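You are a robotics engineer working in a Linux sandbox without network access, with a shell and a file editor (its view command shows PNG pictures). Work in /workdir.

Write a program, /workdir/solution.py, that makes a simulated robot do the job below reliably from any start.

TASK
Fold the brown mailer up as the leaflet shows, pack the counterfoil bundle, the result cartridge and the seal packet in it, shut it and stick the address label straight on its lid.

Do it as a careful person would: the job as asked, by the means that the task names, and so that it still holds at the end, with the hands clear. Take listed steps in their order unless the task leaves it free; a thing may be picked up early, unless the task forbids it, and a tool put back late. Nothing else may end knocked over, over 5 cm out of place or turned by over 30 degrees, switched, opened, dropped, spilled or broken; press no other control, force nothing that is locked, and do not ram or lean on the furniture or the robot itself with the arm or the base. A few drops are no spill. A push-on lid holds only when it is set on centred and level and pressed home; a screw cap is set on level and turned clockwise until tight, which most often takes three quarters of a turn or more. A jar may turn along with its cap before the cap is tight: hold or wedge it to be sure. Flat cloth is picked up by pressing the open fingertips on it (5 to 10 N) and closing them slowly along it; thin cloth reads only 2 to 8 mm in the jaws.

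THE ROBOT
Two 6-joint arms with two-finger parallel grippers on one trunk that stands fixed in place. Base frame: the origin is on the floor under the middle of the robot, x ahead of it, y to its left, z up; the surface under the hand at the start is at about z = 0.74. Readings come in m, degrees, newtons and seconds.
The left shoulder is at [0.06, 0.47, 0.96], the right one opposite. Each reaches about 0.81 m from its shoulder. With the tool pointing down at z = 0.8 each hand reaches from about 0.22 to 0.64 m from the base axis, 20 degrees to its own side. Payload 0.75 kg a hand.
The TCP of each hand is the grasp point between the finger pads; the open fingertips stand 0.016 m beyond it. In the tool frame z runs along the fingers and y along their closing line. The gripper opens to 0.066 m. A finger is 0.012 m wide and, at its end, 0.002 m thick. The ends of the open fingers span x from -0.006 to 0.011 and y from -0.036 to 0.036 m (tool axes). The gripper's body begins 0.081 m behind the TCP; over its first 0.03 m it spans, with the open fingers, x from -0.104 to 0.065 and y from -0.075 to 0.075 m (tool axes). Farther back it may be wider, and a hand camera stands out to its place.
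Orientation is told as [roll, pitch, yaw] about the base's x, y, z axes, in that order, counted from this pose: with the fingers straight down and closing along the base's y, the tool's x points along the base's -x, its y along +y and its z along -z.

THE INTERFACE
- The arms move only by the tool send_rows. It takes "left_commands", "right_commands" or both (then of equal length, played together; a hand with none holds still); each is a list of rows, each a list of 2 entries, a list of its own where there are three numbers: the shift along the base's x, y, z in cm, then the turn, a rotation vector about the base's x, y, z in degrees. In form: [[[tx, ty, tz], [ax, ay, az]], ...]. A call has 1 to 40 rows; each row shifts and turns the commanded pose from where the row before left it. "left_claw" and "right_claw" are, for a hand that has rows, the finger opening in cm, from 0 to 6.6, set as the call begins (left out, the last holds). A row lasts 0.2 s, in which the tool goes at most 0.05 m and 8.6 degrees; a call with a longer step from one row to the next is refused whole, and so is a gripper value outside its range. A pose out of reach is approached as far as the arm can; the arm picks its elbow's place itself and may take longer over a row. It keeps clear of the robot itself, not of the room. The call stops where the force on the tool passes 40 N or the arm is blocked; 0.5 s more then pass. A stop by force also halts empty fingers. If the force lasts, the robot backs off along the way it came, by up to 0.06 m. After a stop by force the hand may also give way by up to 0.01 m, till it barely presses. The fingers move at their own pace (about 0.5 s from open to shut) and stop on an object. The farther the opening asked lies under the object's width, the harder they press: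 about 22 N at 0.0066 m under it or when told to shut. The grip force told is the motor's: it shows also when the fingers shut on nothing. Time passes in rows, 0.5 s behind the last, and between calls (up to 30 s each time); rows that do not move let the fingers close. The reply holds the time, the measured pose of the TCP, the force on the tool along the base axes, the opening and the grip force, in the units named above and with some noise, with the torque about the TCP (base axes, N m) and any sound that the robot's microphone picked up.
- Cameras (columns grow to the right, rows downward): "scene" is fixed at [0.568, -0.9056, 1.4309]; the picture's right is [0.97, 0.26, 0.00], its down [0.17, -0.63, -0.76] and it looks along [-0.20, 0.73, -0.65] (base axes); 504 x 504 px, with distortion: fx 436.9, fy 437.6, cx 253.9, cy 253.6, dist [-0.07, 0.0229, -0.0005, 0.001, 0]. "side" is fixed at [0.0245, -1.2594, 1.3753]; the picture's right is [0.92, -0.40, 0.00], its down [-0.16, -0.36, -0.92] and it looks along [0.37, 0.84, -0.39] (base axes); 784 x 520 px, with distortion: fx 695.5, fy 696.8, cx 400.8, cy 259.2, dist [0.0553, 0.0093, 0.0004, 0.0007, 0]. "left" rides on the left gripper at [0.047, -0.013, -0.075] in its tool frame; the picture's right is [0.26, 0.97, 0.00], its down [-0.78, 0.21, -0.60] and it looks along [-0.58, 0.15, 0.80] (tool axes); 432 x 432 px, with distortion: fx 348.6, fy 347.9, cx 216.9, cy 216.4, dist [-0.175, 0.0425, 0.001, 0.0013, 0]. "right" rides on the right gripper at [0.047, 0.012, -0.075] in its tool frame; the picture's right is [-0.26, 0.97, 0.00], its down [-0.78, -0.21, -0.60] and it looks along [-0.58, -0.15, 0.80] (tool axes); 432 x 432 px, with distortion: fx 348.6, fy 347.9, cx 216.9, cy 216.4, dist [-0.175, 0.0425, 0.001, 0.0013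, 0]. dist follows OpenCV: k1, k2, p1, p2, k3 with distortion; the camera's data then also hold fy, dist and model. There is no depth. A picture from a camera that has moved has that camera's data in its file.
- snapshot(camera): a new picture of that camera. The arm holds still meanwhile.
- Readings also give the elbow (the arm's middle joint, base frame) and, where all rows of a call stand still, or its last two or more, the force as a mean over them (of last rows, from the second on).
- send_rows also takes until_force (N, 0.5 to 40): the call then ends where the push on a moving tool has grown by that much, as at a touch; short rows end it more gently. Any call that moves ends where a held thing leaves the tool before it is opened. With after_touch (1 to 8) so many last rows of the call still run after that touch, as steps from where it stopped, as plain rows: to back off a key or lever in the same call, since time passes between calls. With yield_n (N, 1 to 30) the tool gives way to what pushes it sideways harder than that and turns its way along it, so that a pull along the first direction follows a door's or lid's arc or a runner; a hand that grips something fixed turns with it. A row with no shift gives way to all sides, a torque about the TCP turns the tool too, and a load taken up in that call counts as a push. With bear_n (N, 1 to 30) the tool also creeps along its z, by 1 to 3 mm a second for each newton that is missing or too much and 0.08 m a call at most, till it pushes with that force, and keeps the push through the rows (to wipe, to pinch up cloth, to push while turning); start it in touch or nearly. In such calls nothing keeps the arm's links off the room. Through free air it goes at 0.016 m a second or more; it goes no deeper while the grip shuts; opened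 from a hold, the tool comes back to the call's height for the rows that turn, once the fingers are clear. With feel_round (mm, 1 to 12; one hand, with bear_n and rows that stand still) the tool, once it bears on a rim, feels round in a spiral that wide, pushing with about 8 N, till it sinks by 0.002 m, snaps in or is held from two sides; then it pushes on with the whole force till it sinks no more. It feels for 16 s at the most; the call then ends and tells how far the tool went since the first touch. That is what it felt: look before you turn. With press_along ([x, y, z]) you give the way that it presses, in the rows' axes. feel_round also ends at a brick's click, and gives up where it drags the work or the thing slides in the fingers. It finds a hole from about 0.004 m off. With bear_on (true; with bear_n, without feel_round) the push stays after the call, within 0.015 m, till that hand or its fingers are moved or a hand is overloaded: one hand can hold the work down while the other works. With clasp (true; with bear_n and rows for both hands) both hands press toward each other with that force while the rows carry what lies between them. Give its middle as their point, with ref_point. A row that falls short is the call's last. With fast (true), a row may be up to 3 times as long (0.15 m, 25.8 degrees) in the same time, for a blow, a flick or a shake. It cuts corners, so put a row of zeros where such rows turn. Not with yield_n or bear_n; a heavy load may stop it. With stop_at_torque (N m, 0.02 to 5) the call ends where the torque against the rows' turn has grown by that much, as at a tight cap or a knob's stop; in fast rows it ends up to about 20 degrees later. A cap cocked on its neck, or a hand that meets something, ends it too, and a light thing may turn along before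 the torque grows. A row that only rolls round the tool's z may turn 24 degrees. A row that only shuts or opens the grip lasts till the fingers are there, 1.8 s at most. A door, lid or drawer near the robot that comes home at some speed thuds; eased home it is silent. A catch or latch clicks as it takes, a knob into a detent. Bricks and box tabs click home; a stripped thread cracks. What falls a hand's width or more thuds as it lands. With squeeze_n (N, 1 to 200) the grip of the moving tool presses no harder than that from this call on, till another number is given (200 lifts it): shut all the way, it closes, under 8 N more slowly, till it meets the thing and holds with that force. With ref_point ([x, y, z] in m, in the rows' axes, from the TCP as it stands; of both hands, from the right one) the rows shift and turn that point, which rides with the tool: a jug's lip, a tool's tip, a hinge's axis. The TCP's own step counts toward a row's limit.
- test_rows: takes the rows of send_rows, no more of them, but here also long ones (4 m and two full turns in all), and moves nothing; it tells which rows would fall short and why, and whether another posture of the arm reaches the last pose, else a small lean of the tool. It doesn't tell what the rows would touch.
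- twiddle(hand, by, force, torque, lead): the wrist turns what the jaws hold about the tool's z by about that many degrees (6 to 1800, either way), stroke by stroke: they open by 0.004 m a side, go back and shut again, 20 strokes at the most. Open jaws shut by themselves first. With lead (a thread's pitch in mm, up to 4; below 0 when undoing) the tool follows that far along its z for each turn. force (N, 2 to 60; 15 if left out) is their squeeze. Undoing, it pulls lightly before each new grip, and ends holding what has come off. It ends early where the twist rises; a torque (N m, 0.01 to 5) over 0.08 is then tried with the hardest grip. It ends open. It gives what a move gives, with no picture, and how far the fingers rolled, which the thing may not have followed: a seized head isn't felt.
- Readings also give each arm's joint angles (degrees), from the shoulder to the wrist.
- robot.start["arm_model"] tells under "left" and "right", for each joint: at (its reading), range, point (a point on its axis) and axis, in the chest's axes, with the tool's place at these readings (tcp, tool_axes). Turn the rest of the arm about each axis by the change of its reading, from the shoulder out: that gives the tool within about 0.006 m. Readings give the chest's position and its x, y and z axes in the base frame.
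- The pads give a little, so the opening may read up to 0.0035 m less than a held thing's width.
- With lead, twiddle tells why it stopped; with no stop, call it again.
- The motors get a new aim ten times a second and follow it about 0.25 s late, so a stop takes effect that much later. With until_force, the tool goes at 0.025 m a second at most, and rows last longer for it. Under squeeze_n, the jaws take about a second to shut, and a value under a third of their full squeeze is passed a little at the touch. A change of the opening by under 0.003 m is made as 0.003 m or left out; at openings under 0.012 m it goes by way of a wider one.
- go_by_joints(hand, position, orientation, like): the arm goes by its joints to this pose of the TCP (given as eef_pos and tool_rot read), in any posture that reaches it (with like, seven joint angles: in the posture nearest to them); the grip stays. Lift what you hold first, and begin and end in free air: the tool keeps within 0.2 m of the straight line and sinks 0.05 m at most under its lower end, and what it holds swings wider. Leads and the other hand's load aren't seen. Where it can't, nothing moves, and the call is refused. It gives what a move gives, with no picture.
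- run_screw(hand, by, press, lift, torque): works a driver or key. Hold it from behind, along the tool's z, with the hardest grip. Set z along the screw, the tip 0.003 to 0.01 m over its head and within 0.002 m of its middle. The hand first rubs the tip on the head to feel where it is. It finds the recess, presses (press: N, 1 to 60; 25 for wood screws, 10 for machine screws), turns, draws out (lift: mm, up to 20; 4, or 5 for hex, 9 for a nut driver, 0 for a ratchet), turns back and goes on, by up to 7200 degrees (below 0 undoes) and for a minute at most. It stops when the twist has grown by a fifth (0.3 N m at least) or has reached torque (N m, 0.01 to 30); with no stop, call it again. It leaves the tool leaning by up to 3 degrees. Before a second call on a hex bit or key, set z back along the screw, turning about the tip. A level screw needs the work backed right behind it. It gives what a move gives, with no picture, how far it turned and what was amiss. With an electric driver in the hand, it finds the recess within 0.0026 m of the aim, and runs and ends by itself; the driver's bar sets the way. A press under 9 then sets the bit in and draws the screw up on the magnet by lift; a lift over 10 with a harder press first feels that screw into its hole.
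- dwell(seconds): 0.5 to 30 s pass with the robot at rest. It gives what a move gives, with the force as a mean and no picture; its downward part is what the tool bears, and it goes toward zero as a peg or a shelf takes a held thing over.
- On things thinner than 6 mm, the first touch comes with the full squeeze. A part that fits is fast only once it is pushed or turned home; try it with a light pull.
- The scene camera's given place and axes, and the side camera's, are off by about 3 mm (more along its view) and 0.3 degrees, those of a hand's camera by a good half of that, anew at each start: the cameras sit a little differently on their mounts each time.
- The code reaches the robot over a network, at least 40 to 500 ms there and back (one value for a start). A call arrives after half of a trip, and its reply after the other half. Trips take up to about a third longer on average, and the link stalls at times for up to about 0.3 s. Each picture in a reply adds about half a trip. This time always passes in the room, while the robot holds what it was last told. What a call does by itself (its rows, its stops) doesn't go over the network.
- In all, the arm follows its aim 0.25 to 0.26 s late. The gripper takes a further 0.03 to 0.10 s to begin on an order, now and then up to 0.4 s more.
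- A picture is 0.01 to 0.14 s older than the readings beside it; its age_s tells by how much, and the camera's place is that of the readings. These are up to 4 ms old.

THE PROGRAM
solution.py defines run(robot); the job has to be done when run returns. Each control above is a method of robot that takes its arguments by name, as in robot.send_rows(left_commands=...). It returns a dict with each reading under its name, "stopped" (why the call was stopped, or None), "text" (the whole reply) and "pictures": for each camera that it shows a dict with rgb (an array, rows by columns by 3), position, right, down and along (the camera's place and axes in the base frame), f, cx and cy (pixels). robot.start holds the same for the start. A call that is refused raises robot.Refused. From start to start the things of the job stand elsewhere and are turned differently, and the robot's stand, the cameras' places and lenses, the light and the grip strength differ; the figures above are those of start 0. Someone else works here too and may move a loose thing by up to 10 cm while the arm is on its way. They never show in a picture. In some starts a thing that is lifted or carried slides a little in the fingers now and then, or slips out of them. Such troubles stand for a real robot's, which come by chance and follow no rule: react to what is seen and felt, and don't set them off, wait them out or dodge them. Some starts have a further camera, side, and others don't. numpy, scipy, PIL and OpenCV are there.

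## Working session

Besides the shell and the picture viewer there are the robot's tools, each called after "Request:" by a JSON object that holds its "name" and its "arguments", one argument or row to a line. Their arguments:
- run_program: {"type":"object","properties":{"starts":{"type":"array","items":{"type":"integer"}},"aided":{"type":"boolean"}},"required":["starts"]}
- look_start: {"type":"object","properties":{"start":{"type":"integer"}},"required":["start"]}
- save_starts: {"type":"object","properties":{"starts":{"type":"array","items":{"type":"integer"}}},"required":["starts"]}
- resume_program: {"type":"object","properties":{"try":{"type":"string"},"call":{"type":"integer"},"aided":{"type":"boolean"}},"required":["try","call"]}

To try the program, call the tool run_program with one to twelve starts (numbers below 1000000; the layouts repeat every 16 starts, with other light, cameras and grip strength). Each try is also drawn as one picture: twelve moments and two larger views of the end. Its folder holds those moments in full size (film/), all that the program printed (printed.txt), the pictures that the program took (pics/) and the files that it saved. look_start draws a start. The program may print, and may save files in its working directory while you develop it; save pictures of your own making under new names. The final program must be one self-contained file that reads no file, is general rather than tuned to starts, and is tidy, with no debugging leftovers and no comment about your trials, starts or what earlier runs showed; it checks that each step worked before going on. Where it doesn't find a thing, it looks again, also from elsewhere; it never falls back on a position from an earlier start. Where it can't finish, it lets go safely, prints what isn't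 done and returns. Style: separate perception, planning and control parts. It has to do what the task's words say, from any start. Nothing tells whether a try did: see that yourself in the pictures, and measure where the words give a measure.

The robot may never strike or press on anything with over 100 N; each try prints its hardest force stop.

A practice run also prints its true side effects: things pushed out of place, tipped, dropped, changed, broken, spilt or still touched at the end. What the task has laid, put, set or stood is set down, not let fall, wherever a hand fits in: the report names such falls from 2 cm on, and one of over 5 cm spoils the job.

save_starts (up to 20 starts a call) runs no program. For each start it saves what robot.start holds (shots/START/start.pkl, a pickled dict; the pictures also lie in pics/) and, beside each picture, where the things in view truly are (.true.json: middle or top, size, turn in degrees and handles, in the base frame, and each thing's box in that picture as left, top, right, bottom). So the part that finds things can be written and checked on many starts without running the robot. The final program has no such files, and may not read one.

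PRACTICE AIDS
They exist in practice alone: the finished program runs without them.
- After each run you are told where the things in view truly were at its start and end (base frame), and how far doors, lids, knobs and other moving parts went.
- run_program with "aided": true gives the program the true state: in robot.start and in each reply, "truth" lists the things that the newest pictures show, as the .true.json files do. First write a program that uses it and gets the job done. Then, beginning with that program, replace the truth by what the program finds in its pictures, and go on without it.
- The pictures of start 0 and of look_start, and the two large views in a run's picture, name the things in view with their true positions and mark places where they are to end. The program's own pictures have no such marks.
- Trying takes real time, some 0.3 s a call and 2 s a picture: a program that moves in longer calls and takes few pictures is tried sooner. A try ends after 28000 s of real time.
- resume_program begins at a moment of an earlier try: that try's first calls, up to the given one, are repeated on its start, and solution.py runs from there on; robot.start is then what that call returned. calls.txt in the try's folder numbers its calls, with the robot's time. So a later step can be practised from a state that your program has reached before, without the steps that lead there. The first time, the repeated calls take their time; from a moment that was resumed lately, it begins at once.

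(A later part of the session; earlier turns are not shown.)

```bash
cd /workdir && cat src/0_head.py src/1_model.py src/2_see.py
```

```text
"""Fold the brown mailer, pack the three things, shut it and stick the address label on its lid.

Lengths are in mm, angles in degrees and forces in N. Places are given in the bench frame: x to
the robot's right, y ahead of it, z up from the bench top. The mailer's own frame has its origin
under the middle of its base, x toward its right side and y toward its lid.
"""
from collections import namedtuple

import cv2
import numpy as np
from scipy.ndimage import gaussian_filter1d, map_coordinates, maximum_filter
from scipy.optimize import least_squares
from scipy.spatial.transform import Rotation


class Failure(Exception):
    """A step could not be done."""


# --------------------------------------------------------------------------------------------
# Geometry
# --------------------------------------------------------------------------------------------

X, Y, Z = np.eye(3)
ZERO = np.zeros(3)


def vec(*parts):
    return np.array(parts, float)


def norm(v):
    return np.linalg.norm(v, axis=-1)


def unit(v):
    v = np.asarray(v, float)
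    return v / np.maximum(norm(v), 1e-12)[..., None]


def cos_sin(angle):
    return vec(np.cos(np.radians(angle)), np.sin(np.radians(angle)))


def angle_of(x, y):
    return np.degrees(np.arctan2(y, x))


def wrapped(angle, period=360):
    return (angle + period / 2) % period - period / 2


def turn(vector):
    """Rotation matrix of a rotation vector."""
    return cv2.Rodrigues(np.radians(np.asarray(vector, float)))[0]


def turn_vector(matrix):
    return np.degrees(Rotation.from_matrix(matrix).as_rotvec())


class Pose:
    """A frame: its origin p and its axes, the columns of R."""

    def __init__(self, p, R=np.eye(3)):
        self.p, self.R = np.asarray(p, float), R

    @classmethod
    def flat(cls, x, y, yaw, z=0):
        return cls((x, y, z), turn(yaw * Z))

    @property
    def yaw(self):
        return angle_of(*self.R[:2, 0])

    def __mul__(self, inner):
        return Pose(self.p + self.R @ inner.p, self.R @ inner.R)

    def inverse(self):
        return Pose(-self.p @ self.R, self.R.T)

    def outer(self, points):
        return np.asarray(points, float) @ self.R.T + self.p

    def inner(self, points):
        return (np.asarray(points, float) - self.p) @ self.R

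    def nudged(self, change):
        """This frame shifted along and turned about its own axes."""
        return self * Pose(change[:3], turn(change[3:]))

    def change_to(self, other):
        between = self.inverse() * other
        return np.r_[between.p, turn_vector(between.R)]


def at_height(points, z):
    points = np.asarray(points, float)
    return np.concatenate([points, np.full(points.shape[:-1] + (1,), float(z))], -1)


def mirrored(half):
    return half + [(-x, y) for x, y in half[::-1]]


def along_edges(corners, spacing, closed=True):
    """Points spread along a polyline, and the line's direction at each."""
    corners = np.asarray(corners, float)
    ends = np.roll(corners, -1, 0) if closed else corners[1:]
    points, ways = [], []
    for a, b in zip(corners, ends):
        count = int(norm(b - a) / spacing)
        if count >= 2:
            points += [a + (b - a) * (k + .5) / count for k in range(count)]
            ways += [unit(b - a)] * count
    return np.array(points), np.array(ways)


# --------------------------------------------------------------------------------------------
# Models: the arms and the mailer
# --------------------------------------------------------------------------------------------

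SIDE = {'left': -1, 'right': 1}
OTHER = {'left': 'right', 'right': 'left'}
ROBOT = Pose.flat(0, 0, 90, -740)           # the robot's base frame
UPPER_ARM, UPPER_CRANK = np.hypot(59.55, 300), angle_of(300, 59.55)
FOREARM, WRIST_TO_TCP = 300, 199.7
TIPS = Pose((4, 0, 16))                     # midway between the fingertips, seen from the TCP
FULL_OPENING = 66


def shoulder(hand):
    return vec(470 * SIDE[hand], 60, 220)


def arm_chain(hand, q):
    """The TCP's pose for six joint angles, with a point on each joint's axis and that axis."""
    s = SIDE[hand]
    links = ((ZERO, s * Z, q[0] + 90 * s), (ZERO, Y, q[1]), (vec(59.55, 0, 300), Y, q[2] - 90),
             (FOREARM * X, s * X, q[3]), (ZERO, Y, q[4]), (ZERO, s * X, q[5]))
    frame, points, axes = Pose(shoulder(hand)), [], []
    for offset, axis, angle in links:
        frame = frame * Pose(offset, turn(axis * angle))
        points.append(frame.p)
        axes.append(frame.R @ axis)
    return frame * Pose(WRIST_TO_TCP * X, turn(90 * Y)), np.array(points), np.array(axes)


def tcp_pose(hand, q):
    return arm_chain(hand, q)[0]


def joint_angles(hand, tcp):
    """The elbow-up joint angles that put the TCP at a pose, or None where it is too far."""
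    s = SIDE[hand]
    wrist = tcp.outer(-WRIST_TO_TCP * Z) - shoulder(hand)
    far = norm(wrist)
    if far > UPPER_ARM + FOREARM:
        return None
    waist = angle_of(*wrist[:2])
    rise = np.degrees(np.arccos((UPPER_ARM**2 + far**2 - FOREARM**2) / (2 * UPPER_ARM * far)))
    bend = np.degrees(np.arccos((UPPER_ARM**2 + FOREARM**2 - far**2) / (2 * UPPER_ARM * FOREARM)))
    lift = angle_of(wrist[2], norm(wrist[:2])) - rise - UPPER_CRANK
    elbow = 180 - bend + UPPER_CRANK
    M = (turn(waist * Z) @ turn((lift + elbow - 90) * Y)).T @ tcp.R @ turn(-90 * Y)
    return vec(s * (waist - 90), lift, elbow, s * angle_of(-M[2, 0], M[1, 0]),
               np.degrees(np.arccos(np.clip(M[0, 0], -1, 1))), s * angle_of(M[0, 2], M[0, 1]))


CARD = 3
BLANK = mirrored([
    (55, 277), (64, 274.5), (70.5, 268), (73, 259), (73, 217), (77, 216), (78, 209.5), (133, 190),
    (133, 162), (126, 150), (117, 139), (105, 129.5), (92, 123), (80, 120), (85, 114), (106, 114),
    (133, 98), (133, 58), (129, 54), (133, 51.5), (155, 51.5), (156, 48), (223.5, 46),
    (223.5, -46), (156, -48), (155, -51.5), (133, -51.5), (129, -54), (133, -58), (133, -98),
    (106, -114), (85, -114), (85, -116.5), (11, -116.5), (8, -109), (3, -106)])


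# --------------------------------------------------------------------------------------------
# Perception: pictures and edges
# --------------------------------------------------------------------------------------------

CARD_WARMTH = .305      # by how much the card's log(red / blue) exceeds the bench top's


class View:
    """One picture, with its lens and the place from which it was taken."""

    def __init__(self, camera, picture, q=None):
        self.camera, self.q = camera, q
        self.rgb = cv2.GaussianBlur(np.asarray(picture['rgb'], np.float32) + 1, (0, 0), .8)
        self.focal = vec(picture['f'], picture.get('fy', picture['f']))
        self.centre = vec(picture['cx'], picture['cy'])
        self.distortion = np.array(picture.get('dist', [0] * 5), float)
        axes = np.column_stack([picture[name] for name in ('right', 'down', 'along')])
        self.told = ROBOT * Pose(1000 * np.array(picture['position']),
                                 Rotation.from_matrix(axes).as_matrix())
        self.pose = self.told
        self.light = self.rgb.mean(2)
        self.lit = self.light > .4 * np.percentile(self.light, 80)
        self.warmth = np.log(self.rgb[..., 0] / self.rgb[..., 2])
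        self.bench_warmth = 0

    @property
    def brownness(self):
        """Nothing on the bench top and on black, and growing with the light on card."""
        return self.rgb[..., 0] - np.exp(self.bench_warmth) * self.rgb[..., 2]

    def pixels(self, points, pose=None):
        ray = (pose or self.pose).inner(points)
        x, y = np.clip(ray[..., :2] / np.maximum(ray[..., 2:], 1), -1.5, 1.5).T
        k1, k2, p1, p2, k3 = self.distortion
        r = x * x + y * y
        gain = 1 + r * (k1 + r * (k2 + r * k3))
        bent = np.array([x * gain + 2 * p1 * x * y + p2 * (r + 2 * x * x),
                         y * gain + 2 * p2 * x * y + p1 * (r + 2 * y * y)]).T
        return bent * self.focal + self.centre

    def shows(self, pixels, margin=3):
        return ((pixels > margin) & (pixels < vec(*self.light.shape[::-1]) - 1 - margin)).all(-1)

    def normals(self, points, ways, pose=None):
        """The picture's direction to the left of edges, as one walks along them on the picture."""
        step = unit(self.pixels(points + .1 * ways, pose) - self.pixels(points, pose))
        return np.c_[step[:, 1], -step[:, 0]]

    def from_above(self, image, grid):
        """An image of this view, resampled at a grid of points; zero where they are unseen."""
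        return cv2.remap(np.float32(image), np.float32(self.pixels(grid)), None, cv2.INTER_LINEAR)


def sample(image, pixels):
    return map_coordinates(image, [pixels[..., 1], pixels[..., 0]], order=1, mode='nearest')


def steepest_fall(image, pixels, normals, reach, weigh=None):
    """Where along each normal the image falls most steeply, and how steeply."""
    steps = np.arange(-reach - 4, reach + 4.01, .5)
    line = pixels[:, None] + normals[:, None] * steps[:, None]
    fall = -gaussian_filter1d(sample(image, line), 1.5, order=1, axis=1)
    if weigh:
        fall *= weigh(line)
    rows, best = np.arange(len(fall)), 8 + fall[:, 8:-8].argmax(1)
    before, peak, after = (fall[rows, best + k] for k in (-1, 0, 1))
    shift = np.clip(.25 * (before - after) / np.minimum(before + after - 2 * peak, -1e-6), -.5, .5)
    return pixels + normals * (steps[best] + shift)[:, None], peak


def bench_warmth(views):
    """The bench top's log(red / blue) in one camera's pictures of bench and card."""
    values = np.concatenate([view.warmth[view.lit] for view in views])
    counts = np.sqrt(gaussian_filter1d(np.histogram(values, 200, (-.5, 1.5))[0] * 1., 2))
    apart = round(100 * CARD_WARMTH)
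    return np.argmax(counts[:-apart] + counts[apart:]) / 100 - .495


# --------------------------------------------------------------------------------------------
# Perception: the flat blank, and the arms' calibration on it
# --------------------------------------------------------------------------------------------

MAP_CELL = 5
MAP = np.stack(np.meshgrid(np.arange(-750, 750, MAP_CELL), np.arange(-100, 950, MAP_CELL)), -1)
FINGER_RIM = ((11, 7.1, 3), (8.4, 2.5, 15.2), (8.4, 0, 15.2), (-1, 0, 15.2), (-7.5, 0, -18))
Sighting = namedtuple('Sighting', 'view pose weight')   # a camera's pose in the blank's frame


def blank_scores(view, yaws):
    """How well the flat blank matches a picture, for each yaw and each cell of the map."""
    excess = (view.warmth - view.bench_warmth) / CARD_WARMTH
    evidence = np.clip(3 - 6 * abs(excess - 1), -1, 1) * view.lit
    seen = view.from_above(evidence, at_height(MAP, CARD))
    scores = []
    for yaw in yaws:
        shape = np.zeros((131, 131), np.float32)
        cv2.fillPoly(shape, [np.int32(BLANK @ turn(-yaw * Z)[:2, :2] / MAP_CELL + 65.5)], 1)
        scores.append(cv2.filter2D(seen, -1, 2 * shape - maximum_filter(shape, 9),
                                   borderType=cv2.BORDER_CONSTANT))
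    return np.array(scores)


def find_blank(views):
    """The blank's rough pose as each picture has it, or None where no blank shows."""
    yaws = np.arange(0, 360, 5)
    scores = [blank_scores(view, yaws) for view in views]
    total = sum(maximum_filter(score, (3, 9, 9), mode='wrap') + score for score in scores)
    k, row, column = np.unravel_index(total.argmax(), total.shape)
    if total.max() < 3000:
        return None
    near = (abs(wrapped(yaws - yaws[k])) <= 15)[:, None, None] & (norm(MAP - MAP[row, column]) < 90)
    peaks = [np.unravel_index((score * near).argmax(), total.shape) for score in scores]
    return [Pose.flat(*MAP[row, column], yaws[k]) for k, row, column in peaks]


def fit_camera(view, pose, points, ways, image, reaches, firmness, least_fall, weigh=None):
    """Moves a camera's pose till known edges lie on the picture's. Gives the pose, the edge
    points that agree, those that were looked for, and the Jacobian of the first."""
    for reach in reaches:
        pixels = view.pixels(points, pose)
        shown = np.flatnonzero(view.shows(pixels))
        normals = view.normals(points[shown], ways[shown], pose)
        found, fall = steepest_fall(image, pixels[shown], normals, reach, weigh)
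        clear = fall > least_fall

        def misfit(change):
            off = view.pixels(points[shown[clear]], pose.nudged(change)) - found[clear]
            return np.r_[(off * normals[clear]).sum(1), change * firmness]

        fit = least_squares(misfit, np.zeros(6), loss='cauchy', f_scale=reach / 8, max_nfev=15)
        pose = pose.nudged(fit.x)
    agree = abs(fit.fun[:-6]) < 1
    return pose, shown[clear][agree], shown, fit.jac[:-6][agree]


def sight_blank(view, blank, reach):
    """Measures where a picture was taken from, by the flat blank's outline; None if unsure."""
    points, ways = along_edges(at_height(BLANK, CARD), 4)

    def not_into_dark(line):
        light = sample(view.light, line)
        return np.roll(light, -8, 1) > .5 * np.roll(light, 8, 1)

    reaches = [r for r in (30, 20, 12, 6, 4) if r <= reach]
    pose, agree, shown, slopes = fit_camera(view, blank.inverse() * view.pose, points, ways,
                                            view.brownness, reaches, np.repeat((.1, .3), 3), 1.5,
                                            not_into_dark)
    lit = sample(np.float32(view.lit), view.pixels(points[shown], pose)).sum()
    if len(agree) < max(40, .55 * lit):
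        return None
    spread = np.linalg.inv(slopes.T @ slopes + 1e-6 * np.eye(6)) + np.diag(np.repeat((.3, .004), 3))
    return Sighting(view, pose, np.linalg.cholesky(np.linalg.inv(spread)).T)


def sight_fingers(view):
    """A hand camera's pose in its tool's frame, by the open fingertips; None if unsure."""
    rims = [(np.array(FINGER_RIM) + FULL_OPENING / 2 * Y) * (1, s, 1) for s in (1, -1)]
    edges = [along_edges(rims[0][::-1], 1.2, False), along_edges(rims[1], 1.2, False)]
    points, ways = (np.vstack(part) for part in zip(*edges))
    mount = tcp_pose(view.camera, view.q).inverse() * view.told
    pose, agree, shown, _ = fit_camera(view, mount, points, ways, -np.log(view.light + 30),
                                       (20, 12, 6, 4), np.repeat((.1, 100), 3), .03)
    return pose if len(agree) > .7 * len(shown) else None


class Calibration:
    """How far the arms' joints and feet and the cameras' mounts are off from what is told."""

    def __init__(self):
        self.joints = {hand: np.zeros(6) for hand in SIDE}
        self.feet = {hand: Pose(ZERO) for hand in SIDE}
        self.mounts = {camera: np.zeros(6) for camera in (*SIDE, 'scene')}
        self.values = np.zeros(40)
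        self.mount_shifts = {hand: [] for hand in SIDE}
        self.bench_warmth, self.blanks, self.sightings = {}, [], []

    def tcp(self, hand, q):
        return self.feet[hand] * tcp_pose(hand, q + self.joints[hand])

    def camera_pose(self, view):
        change = self.mounts[view.camera]
        if view.q is None:
            return view.told.nudged(change)
        mount = tcp_pose(view.camera, view.q).inverse() * view.told
        mount = Pose(mount.p + change[:3], mount.R @ turn(change[3:]))
        return self.tcp(view.camera, view.q) * mount

    def see_colours_and_fingers(self, views):
        for view in views:
            if view.camera not in self.bench_warmth:
                same = [other for other in views if other.camera == view.camera]
                self.bench_warmth[view.camera] = bench_warmth(same)
            view.bench_warmth = self.bench_warmth[view.camera]
            if view.q is not None and (mount := sight_fingers(view)):
                told = tcp_pose(view.camera, view.q).inner(view.told.p)
                self.mount_shifts[view.camera].append(mount.p - told)

    def see_blank(self, views):
        """Refines the calibration by pictures of the flat blank; gives its pose, or None."""
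        self.see_colours_and_fingers(views)
        guesses = find_blank(views)
        if not guesses:
            return None
        found = [(sight_blank(view, guess, 20), guess) for view, guess in zip(views, guesses)]
        found = [pair for pair in found if pair[0]]
        if len(found) < 2:
            return None
        self.blanks.append(found[0][1])
        self.sightings.append([sighting for sighting, _ in found])
        for reach in (12, 6):
            self.solve(views)
            self.sightings[-1] = [sighting for view in views
                                  if (sighting := sight_blank(view, self.blanks[-1], reach))]
        self.solve(views)
        return self.blanks[-1] if len(self.sightings[-1]) >= 2 else None

    def solve(self, views):
        def misfit(values):
            self.joints = dict(zip(self.joints, values[:12].reshape(2, 6)))
            self.mounts = dict(zip(self.mounts, values[12:30].reshape(3, 6)))
            self.blanks = [Pose.flat(*row) for row in values[40:].reshape(-1, 3)]
            self.values = values[:40]
            parts = [offsets / (1.2, 1.2, 1.2, 3, 3, 3) for offsets in self.joints.values()]
            for hand, change in zip(SIDE, values[30:40].reshape(2, 5)):
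                foot = Pose(shoulder(hand))
                self.feet[hand] = foot.nudged(np.r_[change, 0]) * foot.inverse()
                parts.append(change / (2.5, 2.5, 2.5, .3, .3))
            for camera, change in self.mounts.items():
                shifts = self.mount_shifts.get(camera)
                parts += [(change[:3] - np.median(shifts, 0)) / .3 if shifts else change[:3] / 3,
                          change[3:] / .25]
            parts += [seen.weight @ (blank * seen.pose).change_to(self.camera_pose(seen.view))
                      for blank, group in zip(self.blanks, self.sightings) for seen in group]
            return np.concatenate(parts)

        start = np.r_[self.values, np.ravel([(*blank.p[:2], blank.yaw) for blank in self.blanks])]
        misfit(least_squares(misfit, start, loss='soft_l1', f_scale=2, max_nfev=8).x)
        for view in views:
            view.pose = self.camera_pose(view)
```

```bash
cd /workdir && cat src/4_plan.py src/5_control.py src/6_job.py
```

```text
# --------------------------------------------------------------------------------------------
# Planning: hand orientations and fingertip paths
# --------------------------------------------------------------------------------------------

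FINGERS_DOWN = np.array([[0, -1, 0], [-1, 0, 0], [0, 0, -1.]])


class Aim(Pose):
    """Where the fingertips are to be, and the force with which they push there."""

    def __init__(self, p, R, push=ZERO):
        super().__init__(p, R)
        self.push = np.asarray(push, float)

    def within(self, frame):
        return Aim(frame.outer(self.p), frame.R @ self.R, frame.R @ self.push)

    def shifted(self, shift, push=ZERO):
        return Aim(self.p + shift, self.R, push)


def hand_axes(hand, tilt=0, lean=0, spin=0):
    """Fingers down and closing along x, the camera on the near side. Then the camera is spun
    outward and round, and the hand's body tilted to its own side and leaned ahead."""
    s = SIDE[hand]
    return turn(-lean * X) @ turn(s * tilt * Y) @ turn(s * spin * Z) @ FINGERS_DOWN


def finger_at(point, axes, side, opening, push=ZERO):
    """The aim that puts one fingertip, the one toward side, at a point."""
    across = axes[:, 1] * np.sign(axes[:, 1] @ side)
    return Aim(point - across * opening / 2, axes, push)


def looking_at(hand, point, axes, distance):
    """The aim from which the hand's camera has a point in the middle of its picture."""
    s = SIDE[hand]
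    return Aim(point - axes @ (distance * unit((-.58, -.15 * s, .8)) + (43, 12 * s, -91)), axes)


def side_wall_point(outer, knee, along=63.5):
    """Place (x, z) on the outside of the right inner wall, for the outer wall's angle and the
    sum of the two folds between the walls."""
    return (vec(88, 1.5) + 65 * cos_sin(outer) + 7 * cos_sin(outer + knee / 2)
            + along * cos_sin(outer + knee) + 1.5 * cos_sin(outer + knee - 90))


def ear_point(hand, end, wall, out=40, up=12):
    """A point on an upright ear of the front (end -1) or back wall: out from the wall and up it."""
    c, n = cos_sin(wall)
    return vec(85 * SIDE[hand], end * (51.5 + up * c - out * n), 1.5 + up * n + out * c)


def across_ears(hand, lean, opening, force=0):
    """A hand laid on its side, with a finger on the top edge of each of that side's ears.
    Leaning it lifts the near finger."""
    s = SIDE[hand]
    pivot = Pose((85 * s, opening / 2, 64), turn(-lean * X))
    aim = Aim((-13 * s, -opening / 2, 4), hand_axes(hand, 70, 0, 90)).within(pivot)
    return aim.shifted(ZERO, -force * Z)


# --------------------------------------------------------------------------------------------
# Control: moving the fingertips along paths, with pushes
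# --------------------------------------------------------------------------------------------

JOINT_STIFFNESS = np.radians(vec(150, 275, 227, 60, 116, 60)) * 1000    # N mm a degree
TOOL_DOWN = np.diag([-1., 1, -1])
ROW_LIMITS = vec(4.9, 8.5)                  # cm and degrees
PUSH_PER_ROW = 4


class Stopped(Failure):
    """The robot ended a move early."""


def sag_and_friction(q):
    """By how much the joints give under the arm's weight, and by how much they trail."""
    reach = (UPPER_ARM * cos_sin(q[1] + UPPER_CRANK)[1] + FOREARM * cos_sin(q[1] + q[2])[1]) / 1000
    return vec(0, 2.65 * reach, .2, 0, .1, 0), vec(.15, .13 + 1.6 * reach, .39, .27, .2, .15)


def swing(a, b):
    """The shortest turn that takes the fingers' direction from one pose to another."""
    axis = np.cross(a.R[:, 2], b.R[:, 2])
    return unit(axis) * angle_of(a.R[:, 2] @ b.R[:, 2], norm(axis))


class Arm:
    """One arm's readings, its aim, and the command that makes its soft joints meet that aim."""

    def __init__(self, hand, calibration, reply):
        self.hand, self.calibration = hand, calibration
        self.read(reply)
        self.forget_aim()

    def read(self, reply):
        def reading(name):
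            return np.array(reply[f'{self.hand}_{name}'], float)

        axes = Rotation.from_euler('xyz', reading('tool_rot'), degrees=True).as_matrix() @ TOOL_DOWN
        q = joint_angles(self.hand, ROBOT * Pose(1000 * reading('eef_pos'), axes))
        self.q = np.delete(reading('joint angles'), 2) if q is None else q
        self.force = ROBOT.R @ reading('contact_force')
        self.opening = 1000 * reading('grip_width')

    @property
    def tips(self):
        return self.calibration.tcp(self.hand, self.q) * TIPS

    def forget_aim(self):
        self.command = ROBOT.inverse() * tcp_pose(self.hand, self.q - sag_and_friction(self.q)[0])
        self.aim_q, self.push, self.moving = self.q, ZERO, np.zeros(6)

    @property
    def aim(self):
        tips = self.calibration.tcp(self.hand, self.aim_q) * TIPS
        return Aim(tips.p, tips.R, self.push)

    def posture(self, tips):
        """The joint readings with the fingertips at a pose, or None where they can't be."""
        q = joint_angles(self.hand,
                         self.calibration.feet[self.hand].inverse() * tips * TIPS.inverse())
        if q is not None:
            q = q - self.calibration.joints[self.hand]
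            if q[2] > 22 and 6 < q[4] < 122 and max(abs(q[3]), abs(q[5])) < 173:
                return q
        return None

    def reach(self, tips):
        q = self.posture(tips)
        if q is None:
            raise Failure(f'the {self.hand} hand cannot reach {tips.p.round()}')
        return q

    def way_to(self, goal):
        """The shift, swing and roll from the aim to a goal; the roll suits the last joint."""
        start = self.aim
        tilt = swing(start, goal)
        roll = turn_vector((turn(tilt) @ start.R).T @ goal.R)[2]
        by_joint = SIDE[self.hand] * (self.reach(goal)[5] - self.aim_q[5])
        return goal.p - start.p, tilt, by_joint + wrapped(roll - by_joint)

    def rows_needed(self, goal, step, twist):
        shift, tilt, roll = self.way_to(goal)
        return int(np.ceil(max(1, norm(shift) / step, np.hypot(norm(tilt), roll) / twist,
                               norm(goal.push - self.push) / PUSH_PER_ROW) - 1e-3))

    def rows_to(self, goal, count):
        start = self.aim
        shift, tilt, roll = self.way_to(goal)
        return [self.row(Aim(start.p + t * shift, turn(t * tilt) @ start.R @ turn(t * roll * Z),
                             start.push + t * (goal.push - start.push)))
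                for t in np.arange(1, count + 1) / count]

    def row(self, aim):
        q = self.reach(aim)
        self.moving = np.clip(self.moving + (q - self.aim_q) / .1, -1, 1)
        self.aim_q, self.push = q, aim.push
        tcp, points, axes = arm_chain(self.hand, q)
        strain = np.cross(axes, tcp.outer(TIPS.p) - points) @ aim.push / JOINT_STIFFNESS
        sag, friction = sag_and_friction(q)
        wanted = ROBOT.inverse() * tcp_pose(self.hand, q - sag + friction * self.moving + strain)
        shift = np.round((wanted.p - self.command.p) / 10, 2)
        twist = np.round(turn_vector(wanted.R @ self.command.R.T), 1)
        self.command = Pose(self.command.p + 10 * shift, turn(twist) @ self.command.R)
        return shift, twist


class Rig:
    """Both arms and the cameras."""

    def __init__(self, robot):
        self.robot, self.calibration, self.clicked = robot, Calibration(), False
        self.arms = {hand: Arm(hand, self.calibration, robot.start) for hand in SIDE}

    def read(self, reply):
        self.clicked |= 'click' in reply['text']
        for arm in self.arms.values():
            arm.read(reply)

    def anchor(self, hand):
        """Gives a free arm a known command where it stands."""
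        arm = self.arms[hand]
        arm.forget_aim()
        position = np.round(arm.command.p / 1000, 4)
        angles = Rotation.from_matrix(arm.command.R @ TOOL_DOWN).as_euler('xyz', True).round(1)
        self.read(self.robot.go_by_joints(hand=hand, position=position.tolist(),
                                          orientation=angles.tolist()))
        axes = Rotation.from_euler('xyz', angles, degrees=True).as_matrix() @ TOOL_DOWN
        arm.command = Pose(1000 * position, axes)

    def plan_rows(self, paths, step, twist):
        before = {hand: vars(self.arms[hand]).copy() for hand in paths}
        rows = {hand: [] for hand in paths}
        try:
            for k in range(max(map(len, paths.values()))):
                goals = {hand: path[min(k, len(path) - 1)] for hand, path in paths.items()}
                count = max(self.arms[hand].rows_needed(goal, step, twist)
                            for hand, goal in goals.items())
                for hand, goal in goals.items():
                    rows[hand] += self.arms[hand].rows_to(goal, count)
        except Failure:
            for hand in paths:
                vars(self.arms[hand]).update(before[hand])
            raise
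        pieces = 1 + np.max([norm(part) // ROW_LIMITS for part in rows.values()], (0, 2))
        return {hand: np.repeat(part / pieces[:, None, None], pieces.astype(int), 0).tolist()
                for hand, part in rows.items()}

    def move(self, paths, opening=None, step=30, twist=7, rest=0, **options):
        """Takes hands through their aims together, at most step and twist to a row."""
        paths = {hand: path if isinstance(path, list) else [path] for hand, path in paths.items()}
        rows = {hand: part + [[[0, 0, 0], [0, 0, 0]]] * rest
                for hand, part in self.plan_rows(paths, step, twist).items()}
        if opening is not None:
            options.update({f'{hand}_claw': float(opening) / 10 for hand in paths})
        for first in range(0, max(map(len, rows.values())), 40):
            commands = {f'{hand}_commands': part[first:first + 40] for hand, part in rows.items()}
            reply = self.robot.send_rows(**commands, **options)
            self.read(reply)
            if reply['stopped'] or 'out of reach' in reply['text']:
                for arm in self.arms.values():
                    arm.forget_aim()
                raise Stopped(reply['stopped'] or 'a move fell short')

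    def grip(self, hands, opening, **options):
        self.move({hand: self.arms[hand].aim for hand in hands}, opening, **options)

    def wait(self, seconds):
        self.read(self.robot.dwell(seconds=seconds))

    def view(self, camera):
        picture = self.robot.snapshot(camera=camera)['pictures'][camera]
        view = View(camera, picture, self.arms[camera].q if camera in SIDE else None)
        view.pose = self.calibration.camera_pose(view)
        view.bench_warmth = self.calibration.bench_warmth.get(camera, 0)
        return view


# --------------------------------------------------------------------------------------------
# The job
# --------------------------------------------------------------------------------------------

WORK_PLACE = Pose.flat(0, 395, 0)
SURVEY_LOOKS = (((0, 12, 0), 330, 20, 400), ((10, 10, 0), 80, 30, 400))
CALIBRATION_LOOKS = (((0, 0, 0), 110, 60, 270), ((40, 8, 0), 80, 0, 280),
                     ((15, 28, 0), 110, 0, 250), ((-10, 0, 90), 90, -20, 250),
                     ((10, -15, 180), 120, 60, 260))


class Worker:
    """Moves and looks, in the mailer's frame."""

    def __init__(self, robot):
        self.rig = Rig(robot)
        self.place = WORK_PLACE

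    def move(self, paths, opening=None, **options):
        self.rig.move({hand: [aim.within(self.place) for aim in np.ravel(path)]
                       for hand, path in paths.items()}, opening, **options)

    def go(self, hand, path, opening=None, **options):
        self.move({hand: path}, opening, **options)

    def both(self, path_of, opening=None, **options):
        self.move({hand: path_of(hand) for hand in SIDE}, opening, **options)

    def aim(self, hand):
        return self.rig.arms[hand].aim.within(self.place.inverse())

    def tips(self, hand):
        return self.place.inner(self.rig.arms[hand].tips.p)

    def lag(self, hand):
        """How far the fingertips are from their aim."""
        return self.tips(hand) - self.aim(hand).p

    def way_off(self, hand, shift=110 * Z):
        return [self.aim(hand).shifted(part) for part in (2 * Z, 12 * Z, shift)]

    def look_round(self, looks):
        views = []
        for angles, x, y, distance in looks:
            self.both(lambda hand: looking_at(hand, vec(SIDE[hand] * x, y, 0),
                                              hand_axes(hand, *angles), distance),
                      FULL_OPENING, rest=1)
            views += [self.rig.view(hand) for hand in SIDE]
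        return views


class Folder(Worker):
    """Folds the flat blank into an open box."""

    def hold_base(self, hand):
        spot = Aim((40 * SIDE[hand], 0, 5), hand_axes(hand, 25, 0, 90))
        self.go(hand, [spot.shifted(105 * Z), spot.shifted(7 * Z)], 50)
        self.go(hand, spot.shifted(ZERO, -13 * Z), step=3)

    def lift_edge(self, hand, hinge, length, angle):
        """Raises the free edge of a flat flap by pushing on it; tells whether the edge came."""
        out, axes = SIDE[hand] * X, hand_axes(hand, 16)

        def at(x, z, push=ZERO):
            return finger_at(hinge + x * out + z * Z, axes, out, FULL_OPENING, push)

        for force, height in ((12, 80), (14, 40), (16, 40)):
            self.go(hand, [at(length + 8, height), at(length + 8, 12)], FULL_OPENING)
            self.go(hand, at(length + 5, -2, -3 * Z), step=4)
            floor = self.lag(hand)[2] - 2
            self.go(hand, at(length - 2, floor, -force * out - 3 * Z), step=3)
            floor, slack = floor + self.lag(hand)[2], self.lag(hand) @ out - 2
            path = []
            for a in (0, 1.5, 3, *np.linspace(5, angle, 12)):
                c, n = cos_sin(a)
                push = -force * (c * out + n * Z) + min(a / 10, 1.5) * (c * Z - n * out)
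                path.append(at(length * c + slack, floor + length * n, push))
            self.go(hand, path, step=5)
            kept = self.lag(hand) @ out > -8
            self.go(hand, at(length + 10, floor + length * cos_sin(angle)[1] + 8))
            if kept:
                return True
        return False

    def bend_ear(self, hand, hinge):
        """Gets a finger under a lifted ear and bends it right over, so that it stays upright."""
        out, axes = SIDE[hand] * X, hand_axes(hand, 25)

        def at(x, z, push=ZERO):
            return finger_at(hinge + x * out + z * Z, axes, out, FULL_OPENING, push)

        def under(a, force=0):
            depth = np.interp(a, (10, 90), (7, 12))
            x, z = 48 * cos_sin(a) + 1.5 * cos_sin(a - 90) - depth * cos_sin(max(a, 65))
            return at(x, max(0, z + 1.5), -force * max(cos_sin(a)[0], 0) * out)

        self.go(hand, [at(58, 12), at(56, -1, -Z)]
                + [under(a, 3) for a in (7, 18, 28, 40, 55, 70, 85)], step=6)
        self.go(hand, [under(a) for a in np.linspace(97, 176, 8)], step=12)
        self.go(hand, [under(a) for a in np.linspace(161, 65, 6)], step=20)
        self.go(hand, self.way_off(hand, 10 * out + 50 * Z))

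    def fold_ear(self, hand, end):
        hinge = vec(85 * SIDE[hand], 74 * end, 0)
        self.locate()
        self.lift_edge(hand, hinge, 48, 33)
        self.bend_ear(hand, hinge)

    def loosen_side(self, hand):
        """Bends a side's walls up a little, so that a finger fits under them later."""
        out, axes = SIDE[hand] * X, hand_axes(hand, 25)

        def at(x, z, push=ZERO):
            return finger_at(x * out + (0, -20, max(z, -1)), axes, out, FULL_OPENING, push)

        def under(a, push=ZERO):
            return at(*side_wall_point(a, .8 * a) - 9 * cos_sin(max(65, 1.8 * a)), push)

        self.locate()
        self.lift_edge(hand, 138.5 * out - 20 * Y, 85, 38)
        self.go(hand, [at(233, 12), at(230, -1)]
                + [under(a, -2 * out) for a in (2, *np.linspace(5, 55, 8))], step=8)
        self.go(hand, [under(45), under(35), at(235, 70), at(235, 130)])

    def swing_wall(self, hands, end, walls, leans, spin):
        """Pinches ears and turns their wall up by pressing down on them."""
        def at(hand, wall, force=0):
            axes = hand_axes(hand, 0, np.interp(wall, walls, leans), spin)
            return Aim(ear_point(hand, end, wall), axes, -force * Z)

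        self.locate()
        self.move({hand: [at(hand, walls[0]).shifted(70 * Z), at(hand, walls[0])]
                   for hand in hands}, 26)
        self.rig.grip(hands, 0)
        for part in np.linspace(walls[0], walls[-1], 10)[1:].reshape(3, 3):
            self.move({hand: [at(hand, wall, np.interp(wall - walls[0], (0, 45), (4, 16)) / len(hands))
                              for wall in part] for hand in hands}, step=3, twist=3)
        return at

    def crease_front(self):
        for walls, leans in (((0, 55), (-30, 25)), ((25, 90), (-33, 25))):
            at = self.swing_wall(SIDE, -1, walls, leans, 0)
            back = np.linspace(walls[1], .55 * (walls[1] - 10), 4)
            self.both(lambda hand: [at(hand, wall) for wall in back])
            self.rig.grip(SIDE, 26)
            self.both(lambda hand: self.way_off(hand, 70 * Z))
```

```bash
cd /workdir && cat build lg dev/harness.py dev/x2.py dev/x3.py
```

```text
#!/bin/bash
cd /workdir; if [ -z "$1" ]; then cat src/*.py > solution.py; else cat src/*.py dev/harness.py $(for a in "$@"; do echo dev/$a.py; done) > solution.py; fi; python3 -m py_compile solution.py
cat $(ls -d /workdir/runs/* | tail -1)/log.txt

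# ---------------- practice harness (never part of the final program)
import pickle, glob, inspect, traceback, zlib
def log(*a):
    with open('log.txt', 'a') as f: print(*a, file=f)
def ints(v): return ','.join('%d' % round(x) for x in v)
def true_pose(t): return Pose.flat(-1000*t['centre'][1], 1000*t['centre'][0], t['yaw']+90)
class Tape:
    def __init__(s, robot, run=None, n=0):
        s.robot = robot; s.Refused = robot.Refused; s.old = []; s.f = open('tape.pkl', 'wb'); s.n = -1; s.truth = {}; s.seen = {}; s.job = None; s.shift = Pose(ZERO)
        if run and robot.start.get('time', 1) > 0:
            f = open(glob.glob('/workdir/runs/%s*/tape.pkl' % run)[0], 'rb'); s.old = [pickle.load(f) for i in range(n + 1)]
        s.start = s.keep(s.old.pop(0) if s.old else dict(robot.start))
    def keep(s, r):
        pickle.dump(r, s.f); s.f.flush(); s.n += 1
        s.fresh = {t['name'].replace('brown mailer ', ''): t for t in r.get('truth', [])}; s.truth.update(s.fresh); return r
    def true_place(s): return s.shift * true_pose(s.truth['brown mailer'])
    def state(s, tag, hands):
        j = s.job; o = '%d %s' % (s.n, tag); B = s.true_place() if 'brown mailer' in s.truth else j.place
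        for h in hands:
            a = j.rig.arms[h]
            o += ' |%s %s e%s F%s w%.0f' % (h[0].upper(), ints(B.inner(a.tips.p)), ints((a.tips.p - a.aim.p) @ B.R), ints(a.force @ B.R), a.opening)
        now = {''.join(w[0] for w in n.split()): round(t['now']) for n, t in sorted(s.fresh.items()) if 'now' in t}
        if 'brown mailer' in s.truth:
            T = true_pose(s.truth['brown mailer'])
            for n, t in s.fresh.items():
                k = n.split()[1][0] + 'w' if n.endswith(' ear') else 0
                if k and k not in now: u = (ROBOT.R @ t['axis']) @ T.R; u *= np.sign(u[2] + 1e-9); now[k] = round(angle_of(u[1] * (1 if k == 'bw' else -1), u[2])) % 180
            now.update(box=ints((*B.p[:2], B.yaw)), tilt=s.truth['brown mailer']['tilt'])
        ch = {k: v for k, v in now.items() if (s.seen.get(k) != v if k == 'box' else abs(s.seen.get(k, 0) - v) > (0 if k in ('fw', 'bw') else 1))}
        log(o, '|', ' '.join('%s=%s' % kv for kv in ch.items())); s.seen.update(ch)
    def __getattr__(s, name):
        def call(**k):
            if len(s.old) == 1: open('log.txt', 'w'); s.seen = {}
            r = s.keep(s.old.pop(0) if s.old else getattr(s.robot, name)(**k))
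            if name in ('send_rows', 'dwell') and s.job:
                f = inspect.currentframe().f_back
                while f.f_code.co_name in ('move', 'go', 'both', 'grip', 'wait', '<lambda>'): f = f.f_back
                for a in s.job.rig.arms.values(): a.read(r)
                s.state(f.f_code.co_name[:9], [h for h in SIDE if h + '_commands' in k])
                extra = [l[:110] for l in r['text'].split('\n') if not l.startswith(('time', 'left_', 'right_', 'chest', 'left joints', 'right joints', 'stops so'))]
                if extra: log('   !!', extra)
            return r
        return call
def practice(cls, old=None, n=0):
    def wrap(f):
        def run(robot):
            tape = Tape(robot, old, n); job = tape.job = cls(tape); view = job.rig.view
            def saving(camera):
                v = view(camera); pickle.dump(dict(n=tape.n, camera=camera, q=v.q, pose=(v.pose.p, v.pose.R), warmth=v.bench_warmth, place=(*job.place.p[:2], job.place.yaw), shift=tape.shift.p, truth=dict(tape.truth), fresh=set(tape.fresh), angles=dict(getattr(job, 'angles', {})),
                    tips={h: (a.tips.p, a.tips.R, a.opening) for h, a in job.rig.arms.items()}), open('view%03d.pkl' % tape.n, 'wb')); return v
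            job.rig.view = saving
            try: f(job, tape)
            except Exception: log(traceback.format_exc()[-330:]); job.rig.view('scene')
        return run
    return wrap
def aided_begin(job, tape):
    for h in SIDE: job.rig.anchor(h)
    C = job.rig.calibration
    job.place = C.see_blank(job.look_round(SURVEY_LOOKS + CALIBRATION_LOOKS) + [job.rig.view('scene')])
    tape.shift = Pose(job.place.p - true_pose(tape.truth['brown mailer']).p); log('shift', tape.shift.p.round(1), len(C.sightings[0]))
    def locate(): job.place = tape.true_place()
    job.locate = locate
def drag(job,dy):
    B=lambda y,z,f=0:(lambda h:Aim((100*SIDE[h],y,z),hand_axes(h,22),-f*Z))
    job.both(B(0,50),12); job.both(B(0,14),step=15); job.both(B(0,5,5),step=4); job.both(B(dy,5,5),step=8); job.both(B(dy,90)); job.locate()
def flat(job,tape):
    aided_begin(job,tape); job.both(lambda h:Aim((150*SIDE[h],0,130),hand_axes(h,12))); drag(job,395-job.place.p[1])
    for h in SIDE:
        o=OTHER[h]; job.go(h,Aim((150*SIDE[h],0,130),hand_axes(h,12)),66); job.locate(); job.hold_base(o); job.rig.view(h)
        for end in (1,-1): job.fold_ear(h,end); job.rig.view(h)
        job.loosen_side(h); job.rig.view(h); job.go(o,job.way_off(o,130*Z))
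    job.both(lambda h:Aim((170*SIDE[h],-60,140),hand_axes(h,15))); job.rig.view('left'); job.rig.view('right'); job.rig.view('scene')
    job.crease_front()
    job.both(lambda h:[Aim((130*SIDE[h],40,140),hand_axes(h,0,0,c)) for c in (0,180)],66); job.rig.view('left'); job.rig.view('right')
    return job.swing_wall(SIDE,1,(0,35,90),(10,-22,-22),180)
@practice(Folder)
def run(job,tape):
    at=flat(job,tape); rig=job.rig
    job.move({'left':at('left',90),'right':at('right',90,16)}); rig.grip(['left'],20); job.go('left',job.way_off('left',vec(0,-35,90)))
    a=across_ears('left',8,64)
    job.go('left',[Aim((-170,-30,130),hand_axes('left',10,0,170)),a.shifted(vec(-75,0,55)),a.shifted(vec(-50,0,12))],64); rig.view('left')
    job.locate(); job.go('left',a.shifted(8*Z),step=10); rig.view('left')
    job.go('left',a,step=3); job.go('left',across_ears('left',8,64,10)); job.go('left',across_ears('left',8,64,20)); rig.view('left')
    job.go('right',job.aim('right').shifted(ZERO)); rig.grip(['right'],20); job.go('right',job.way_off('right',vec(0,-35,90))); rig.view('left')
    at=job.swing_wall(['right'],-1,(45,90),(-28,-5),180); rig.view('left')
    for l in (4,2,0): job.go('left',across_ears('left',l,64,20),twist=1)
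    job.go('right',job.aim('right').shifted(ZERO)); rig.grip(['right'],20); job.go('right',job.way_off('right',vec(0,-15,100))); rig.view('left'); rig.view('scene')
```

Request:
{"name": "run_program", "arguments": {
  "starts": [3],
  "aided": true
}}

```text
start 3: the program ran to its end; ended at 123 s after 71 calls; force stops 1, the hardest at 40 N; side effects: returns box is still touched; picture: runs/044_start3/film.png
truly, at the start (base frame, m): brown mailer middle [0.337, -0.001, 0.741], turned -89.0 degrees; counterfoil bundle middle [0.413, 0.277, 0.748], turned 15.0 degrees; brown mailer inside top [0.341, -0.001, 0.743], turned -89.0 degrees; result cartridge middle [0.472, 0.382, 0.748], turned -10.0 degrees; seal packet middle [0.528, 0.241, 0.748], turned 38.0 degrees; address label middle [0.43, -0.353, 0.815], turned -99.0 degrees; brown mailer left inner wall middle [0.334, 0.191, 0.741], turned to -0.0 degrees (shut 90.0, open 0.0); brown mailer right front ear middle [0.255, -0.11, 0.741], turned to -0.0 degrees (shut 90.0, open 0.0); brown mailer front wall middle [0.253, -0.002, 0.741], turned to -0.0 degrees (shut 90.0, open 0.0); brown mailer right outer wall middle [0.338, -0.122, 0.741], turned to -0.0 degrees (shut 90.0, open 0.0); brown mailer left wall top middle [0.335, 0.156, 0.741], turned to -0.0 degrees (shut 90.0, open 0.0); brown mailer right wall top middle [0.338, -0.158, 0.741], turned to -0.0 degrees (shut 90.0, open 0.0); brown mailer right inner wall middle [0.339, -0.193, 0.741], turned to -0.0 degrees (shut 90.0, open 0.0); brown mailer right back ear middle [0.42, -0.108, 0.741], turned to 0.0 degrees (shut 90.0, open 0.0); brown mailer left outer wall middle [0.335, 0.12, 0.741], turned to -0.0 degrees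 (shut 90.0, open 0.0); brown mailer left back ear middle [0.418, 0.107, 0.741], turned to 0.0 degrees (shut 90.0, open 0.0)
truly, at the end (base frame, m): brown mailer middle [0.384, -0.016, 0.741], turned -87.0 degrees; counterfoil bundle middle [0.413, 0.277, 0.748], turned 15.0 degrees; brown mailer inside top [0.388, -0.015, 0.743], turned -87.0 degrees; result cartridge middle [0.472, 0.382, 0.748], turned -10.0 degrees; seal packet middle [0.528, 0.241, 0.748], turned 38.0 degrees; address label middle [0.43, -0.353, 0.815], turned -99.0 degrees; brown mailer left front ear middle [0.296, 0.088, 0.742], turned to -0.1 degrees (shut 90.0, open 0.0); brown mailer left outer wall middle [0.378, 0.105, 0.742], turned to 0.1 degrees (shut 90.0, open 0.0); brown mailer left wall top middle [0.376, 0.141, 0.742], turned to 0.1 degrees (shut 90.0, open 0.0); brown mailer right outer wall middle [0.391, -0.136, 0.742], turned to 0.0 degrees (shut 90.0, open 0.0); brown mailer front wall middle [0.301, -0.02, 0.742], turned to 0.6 degrees (shut 90.0, open 0.0); brown mailer back wall middle [0.468, -0.011, 0.742], turned to 0.0 degrees (shut 90.0, open 0.0); brown mailer left inner wall middle [0.375, 0.176, 0.742], turned to -0.0 degrees (shut 90.0, open 0.0); brown mailer right front ear middle [0.307, -0.127, 0.742], turned to 0.0 degrees (shut 90.0, open 0.0); brown mailer right back ear middle [0.472, -0.119, 0.742], turned to 0.0 degrees (shut 90.0, open 0.0); brown mailer right wall top middle [0.392, -0.172, 0.742], turned to 0.0 degrees (shut 90.0, open 0.0)
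truly, parts that move: brown mailer left inner wall turns from 90 (shut) to 0 (open) degrees: -0 at the start, -0 to -0 on the way, -0 at the end; brown mailer right front ear turns from 90 (shut) to 0 (open) degrees: -0 at the start, -0 to -0 on the way, 0 at the end; brown mailer front wall turns from 90 (shut) to 0 (open) degrees: -0 at the start, -0 to 0.6 on the way, 0.6 at the end; brown mailer right outer wall turns from 90 (shut) to 0 (open) degrees: -0 at the start, -0 to -0 on the way, 0 at the end; brown mailer left wall top turns from 90 (shut) to 0 (open) degrees: -0 at the start, -0 to 0.1 on the way, 0.1 at the end; brown mailer right wall top turns from 90 (shut) to 0 (open) degrees: -0 at the start, -0 to -0 on the way, 0 at the end; brown mailer right inner wall turns from 90 (shut) to 0 (open) degrees: -0 at the start, -0 to -0 on the way, -0 at the end; brown mailer right back ear turns from 90 (shut) to 0 (open) degrees: 0 at the start, 0 to 0 on the way, 0 at the end
```

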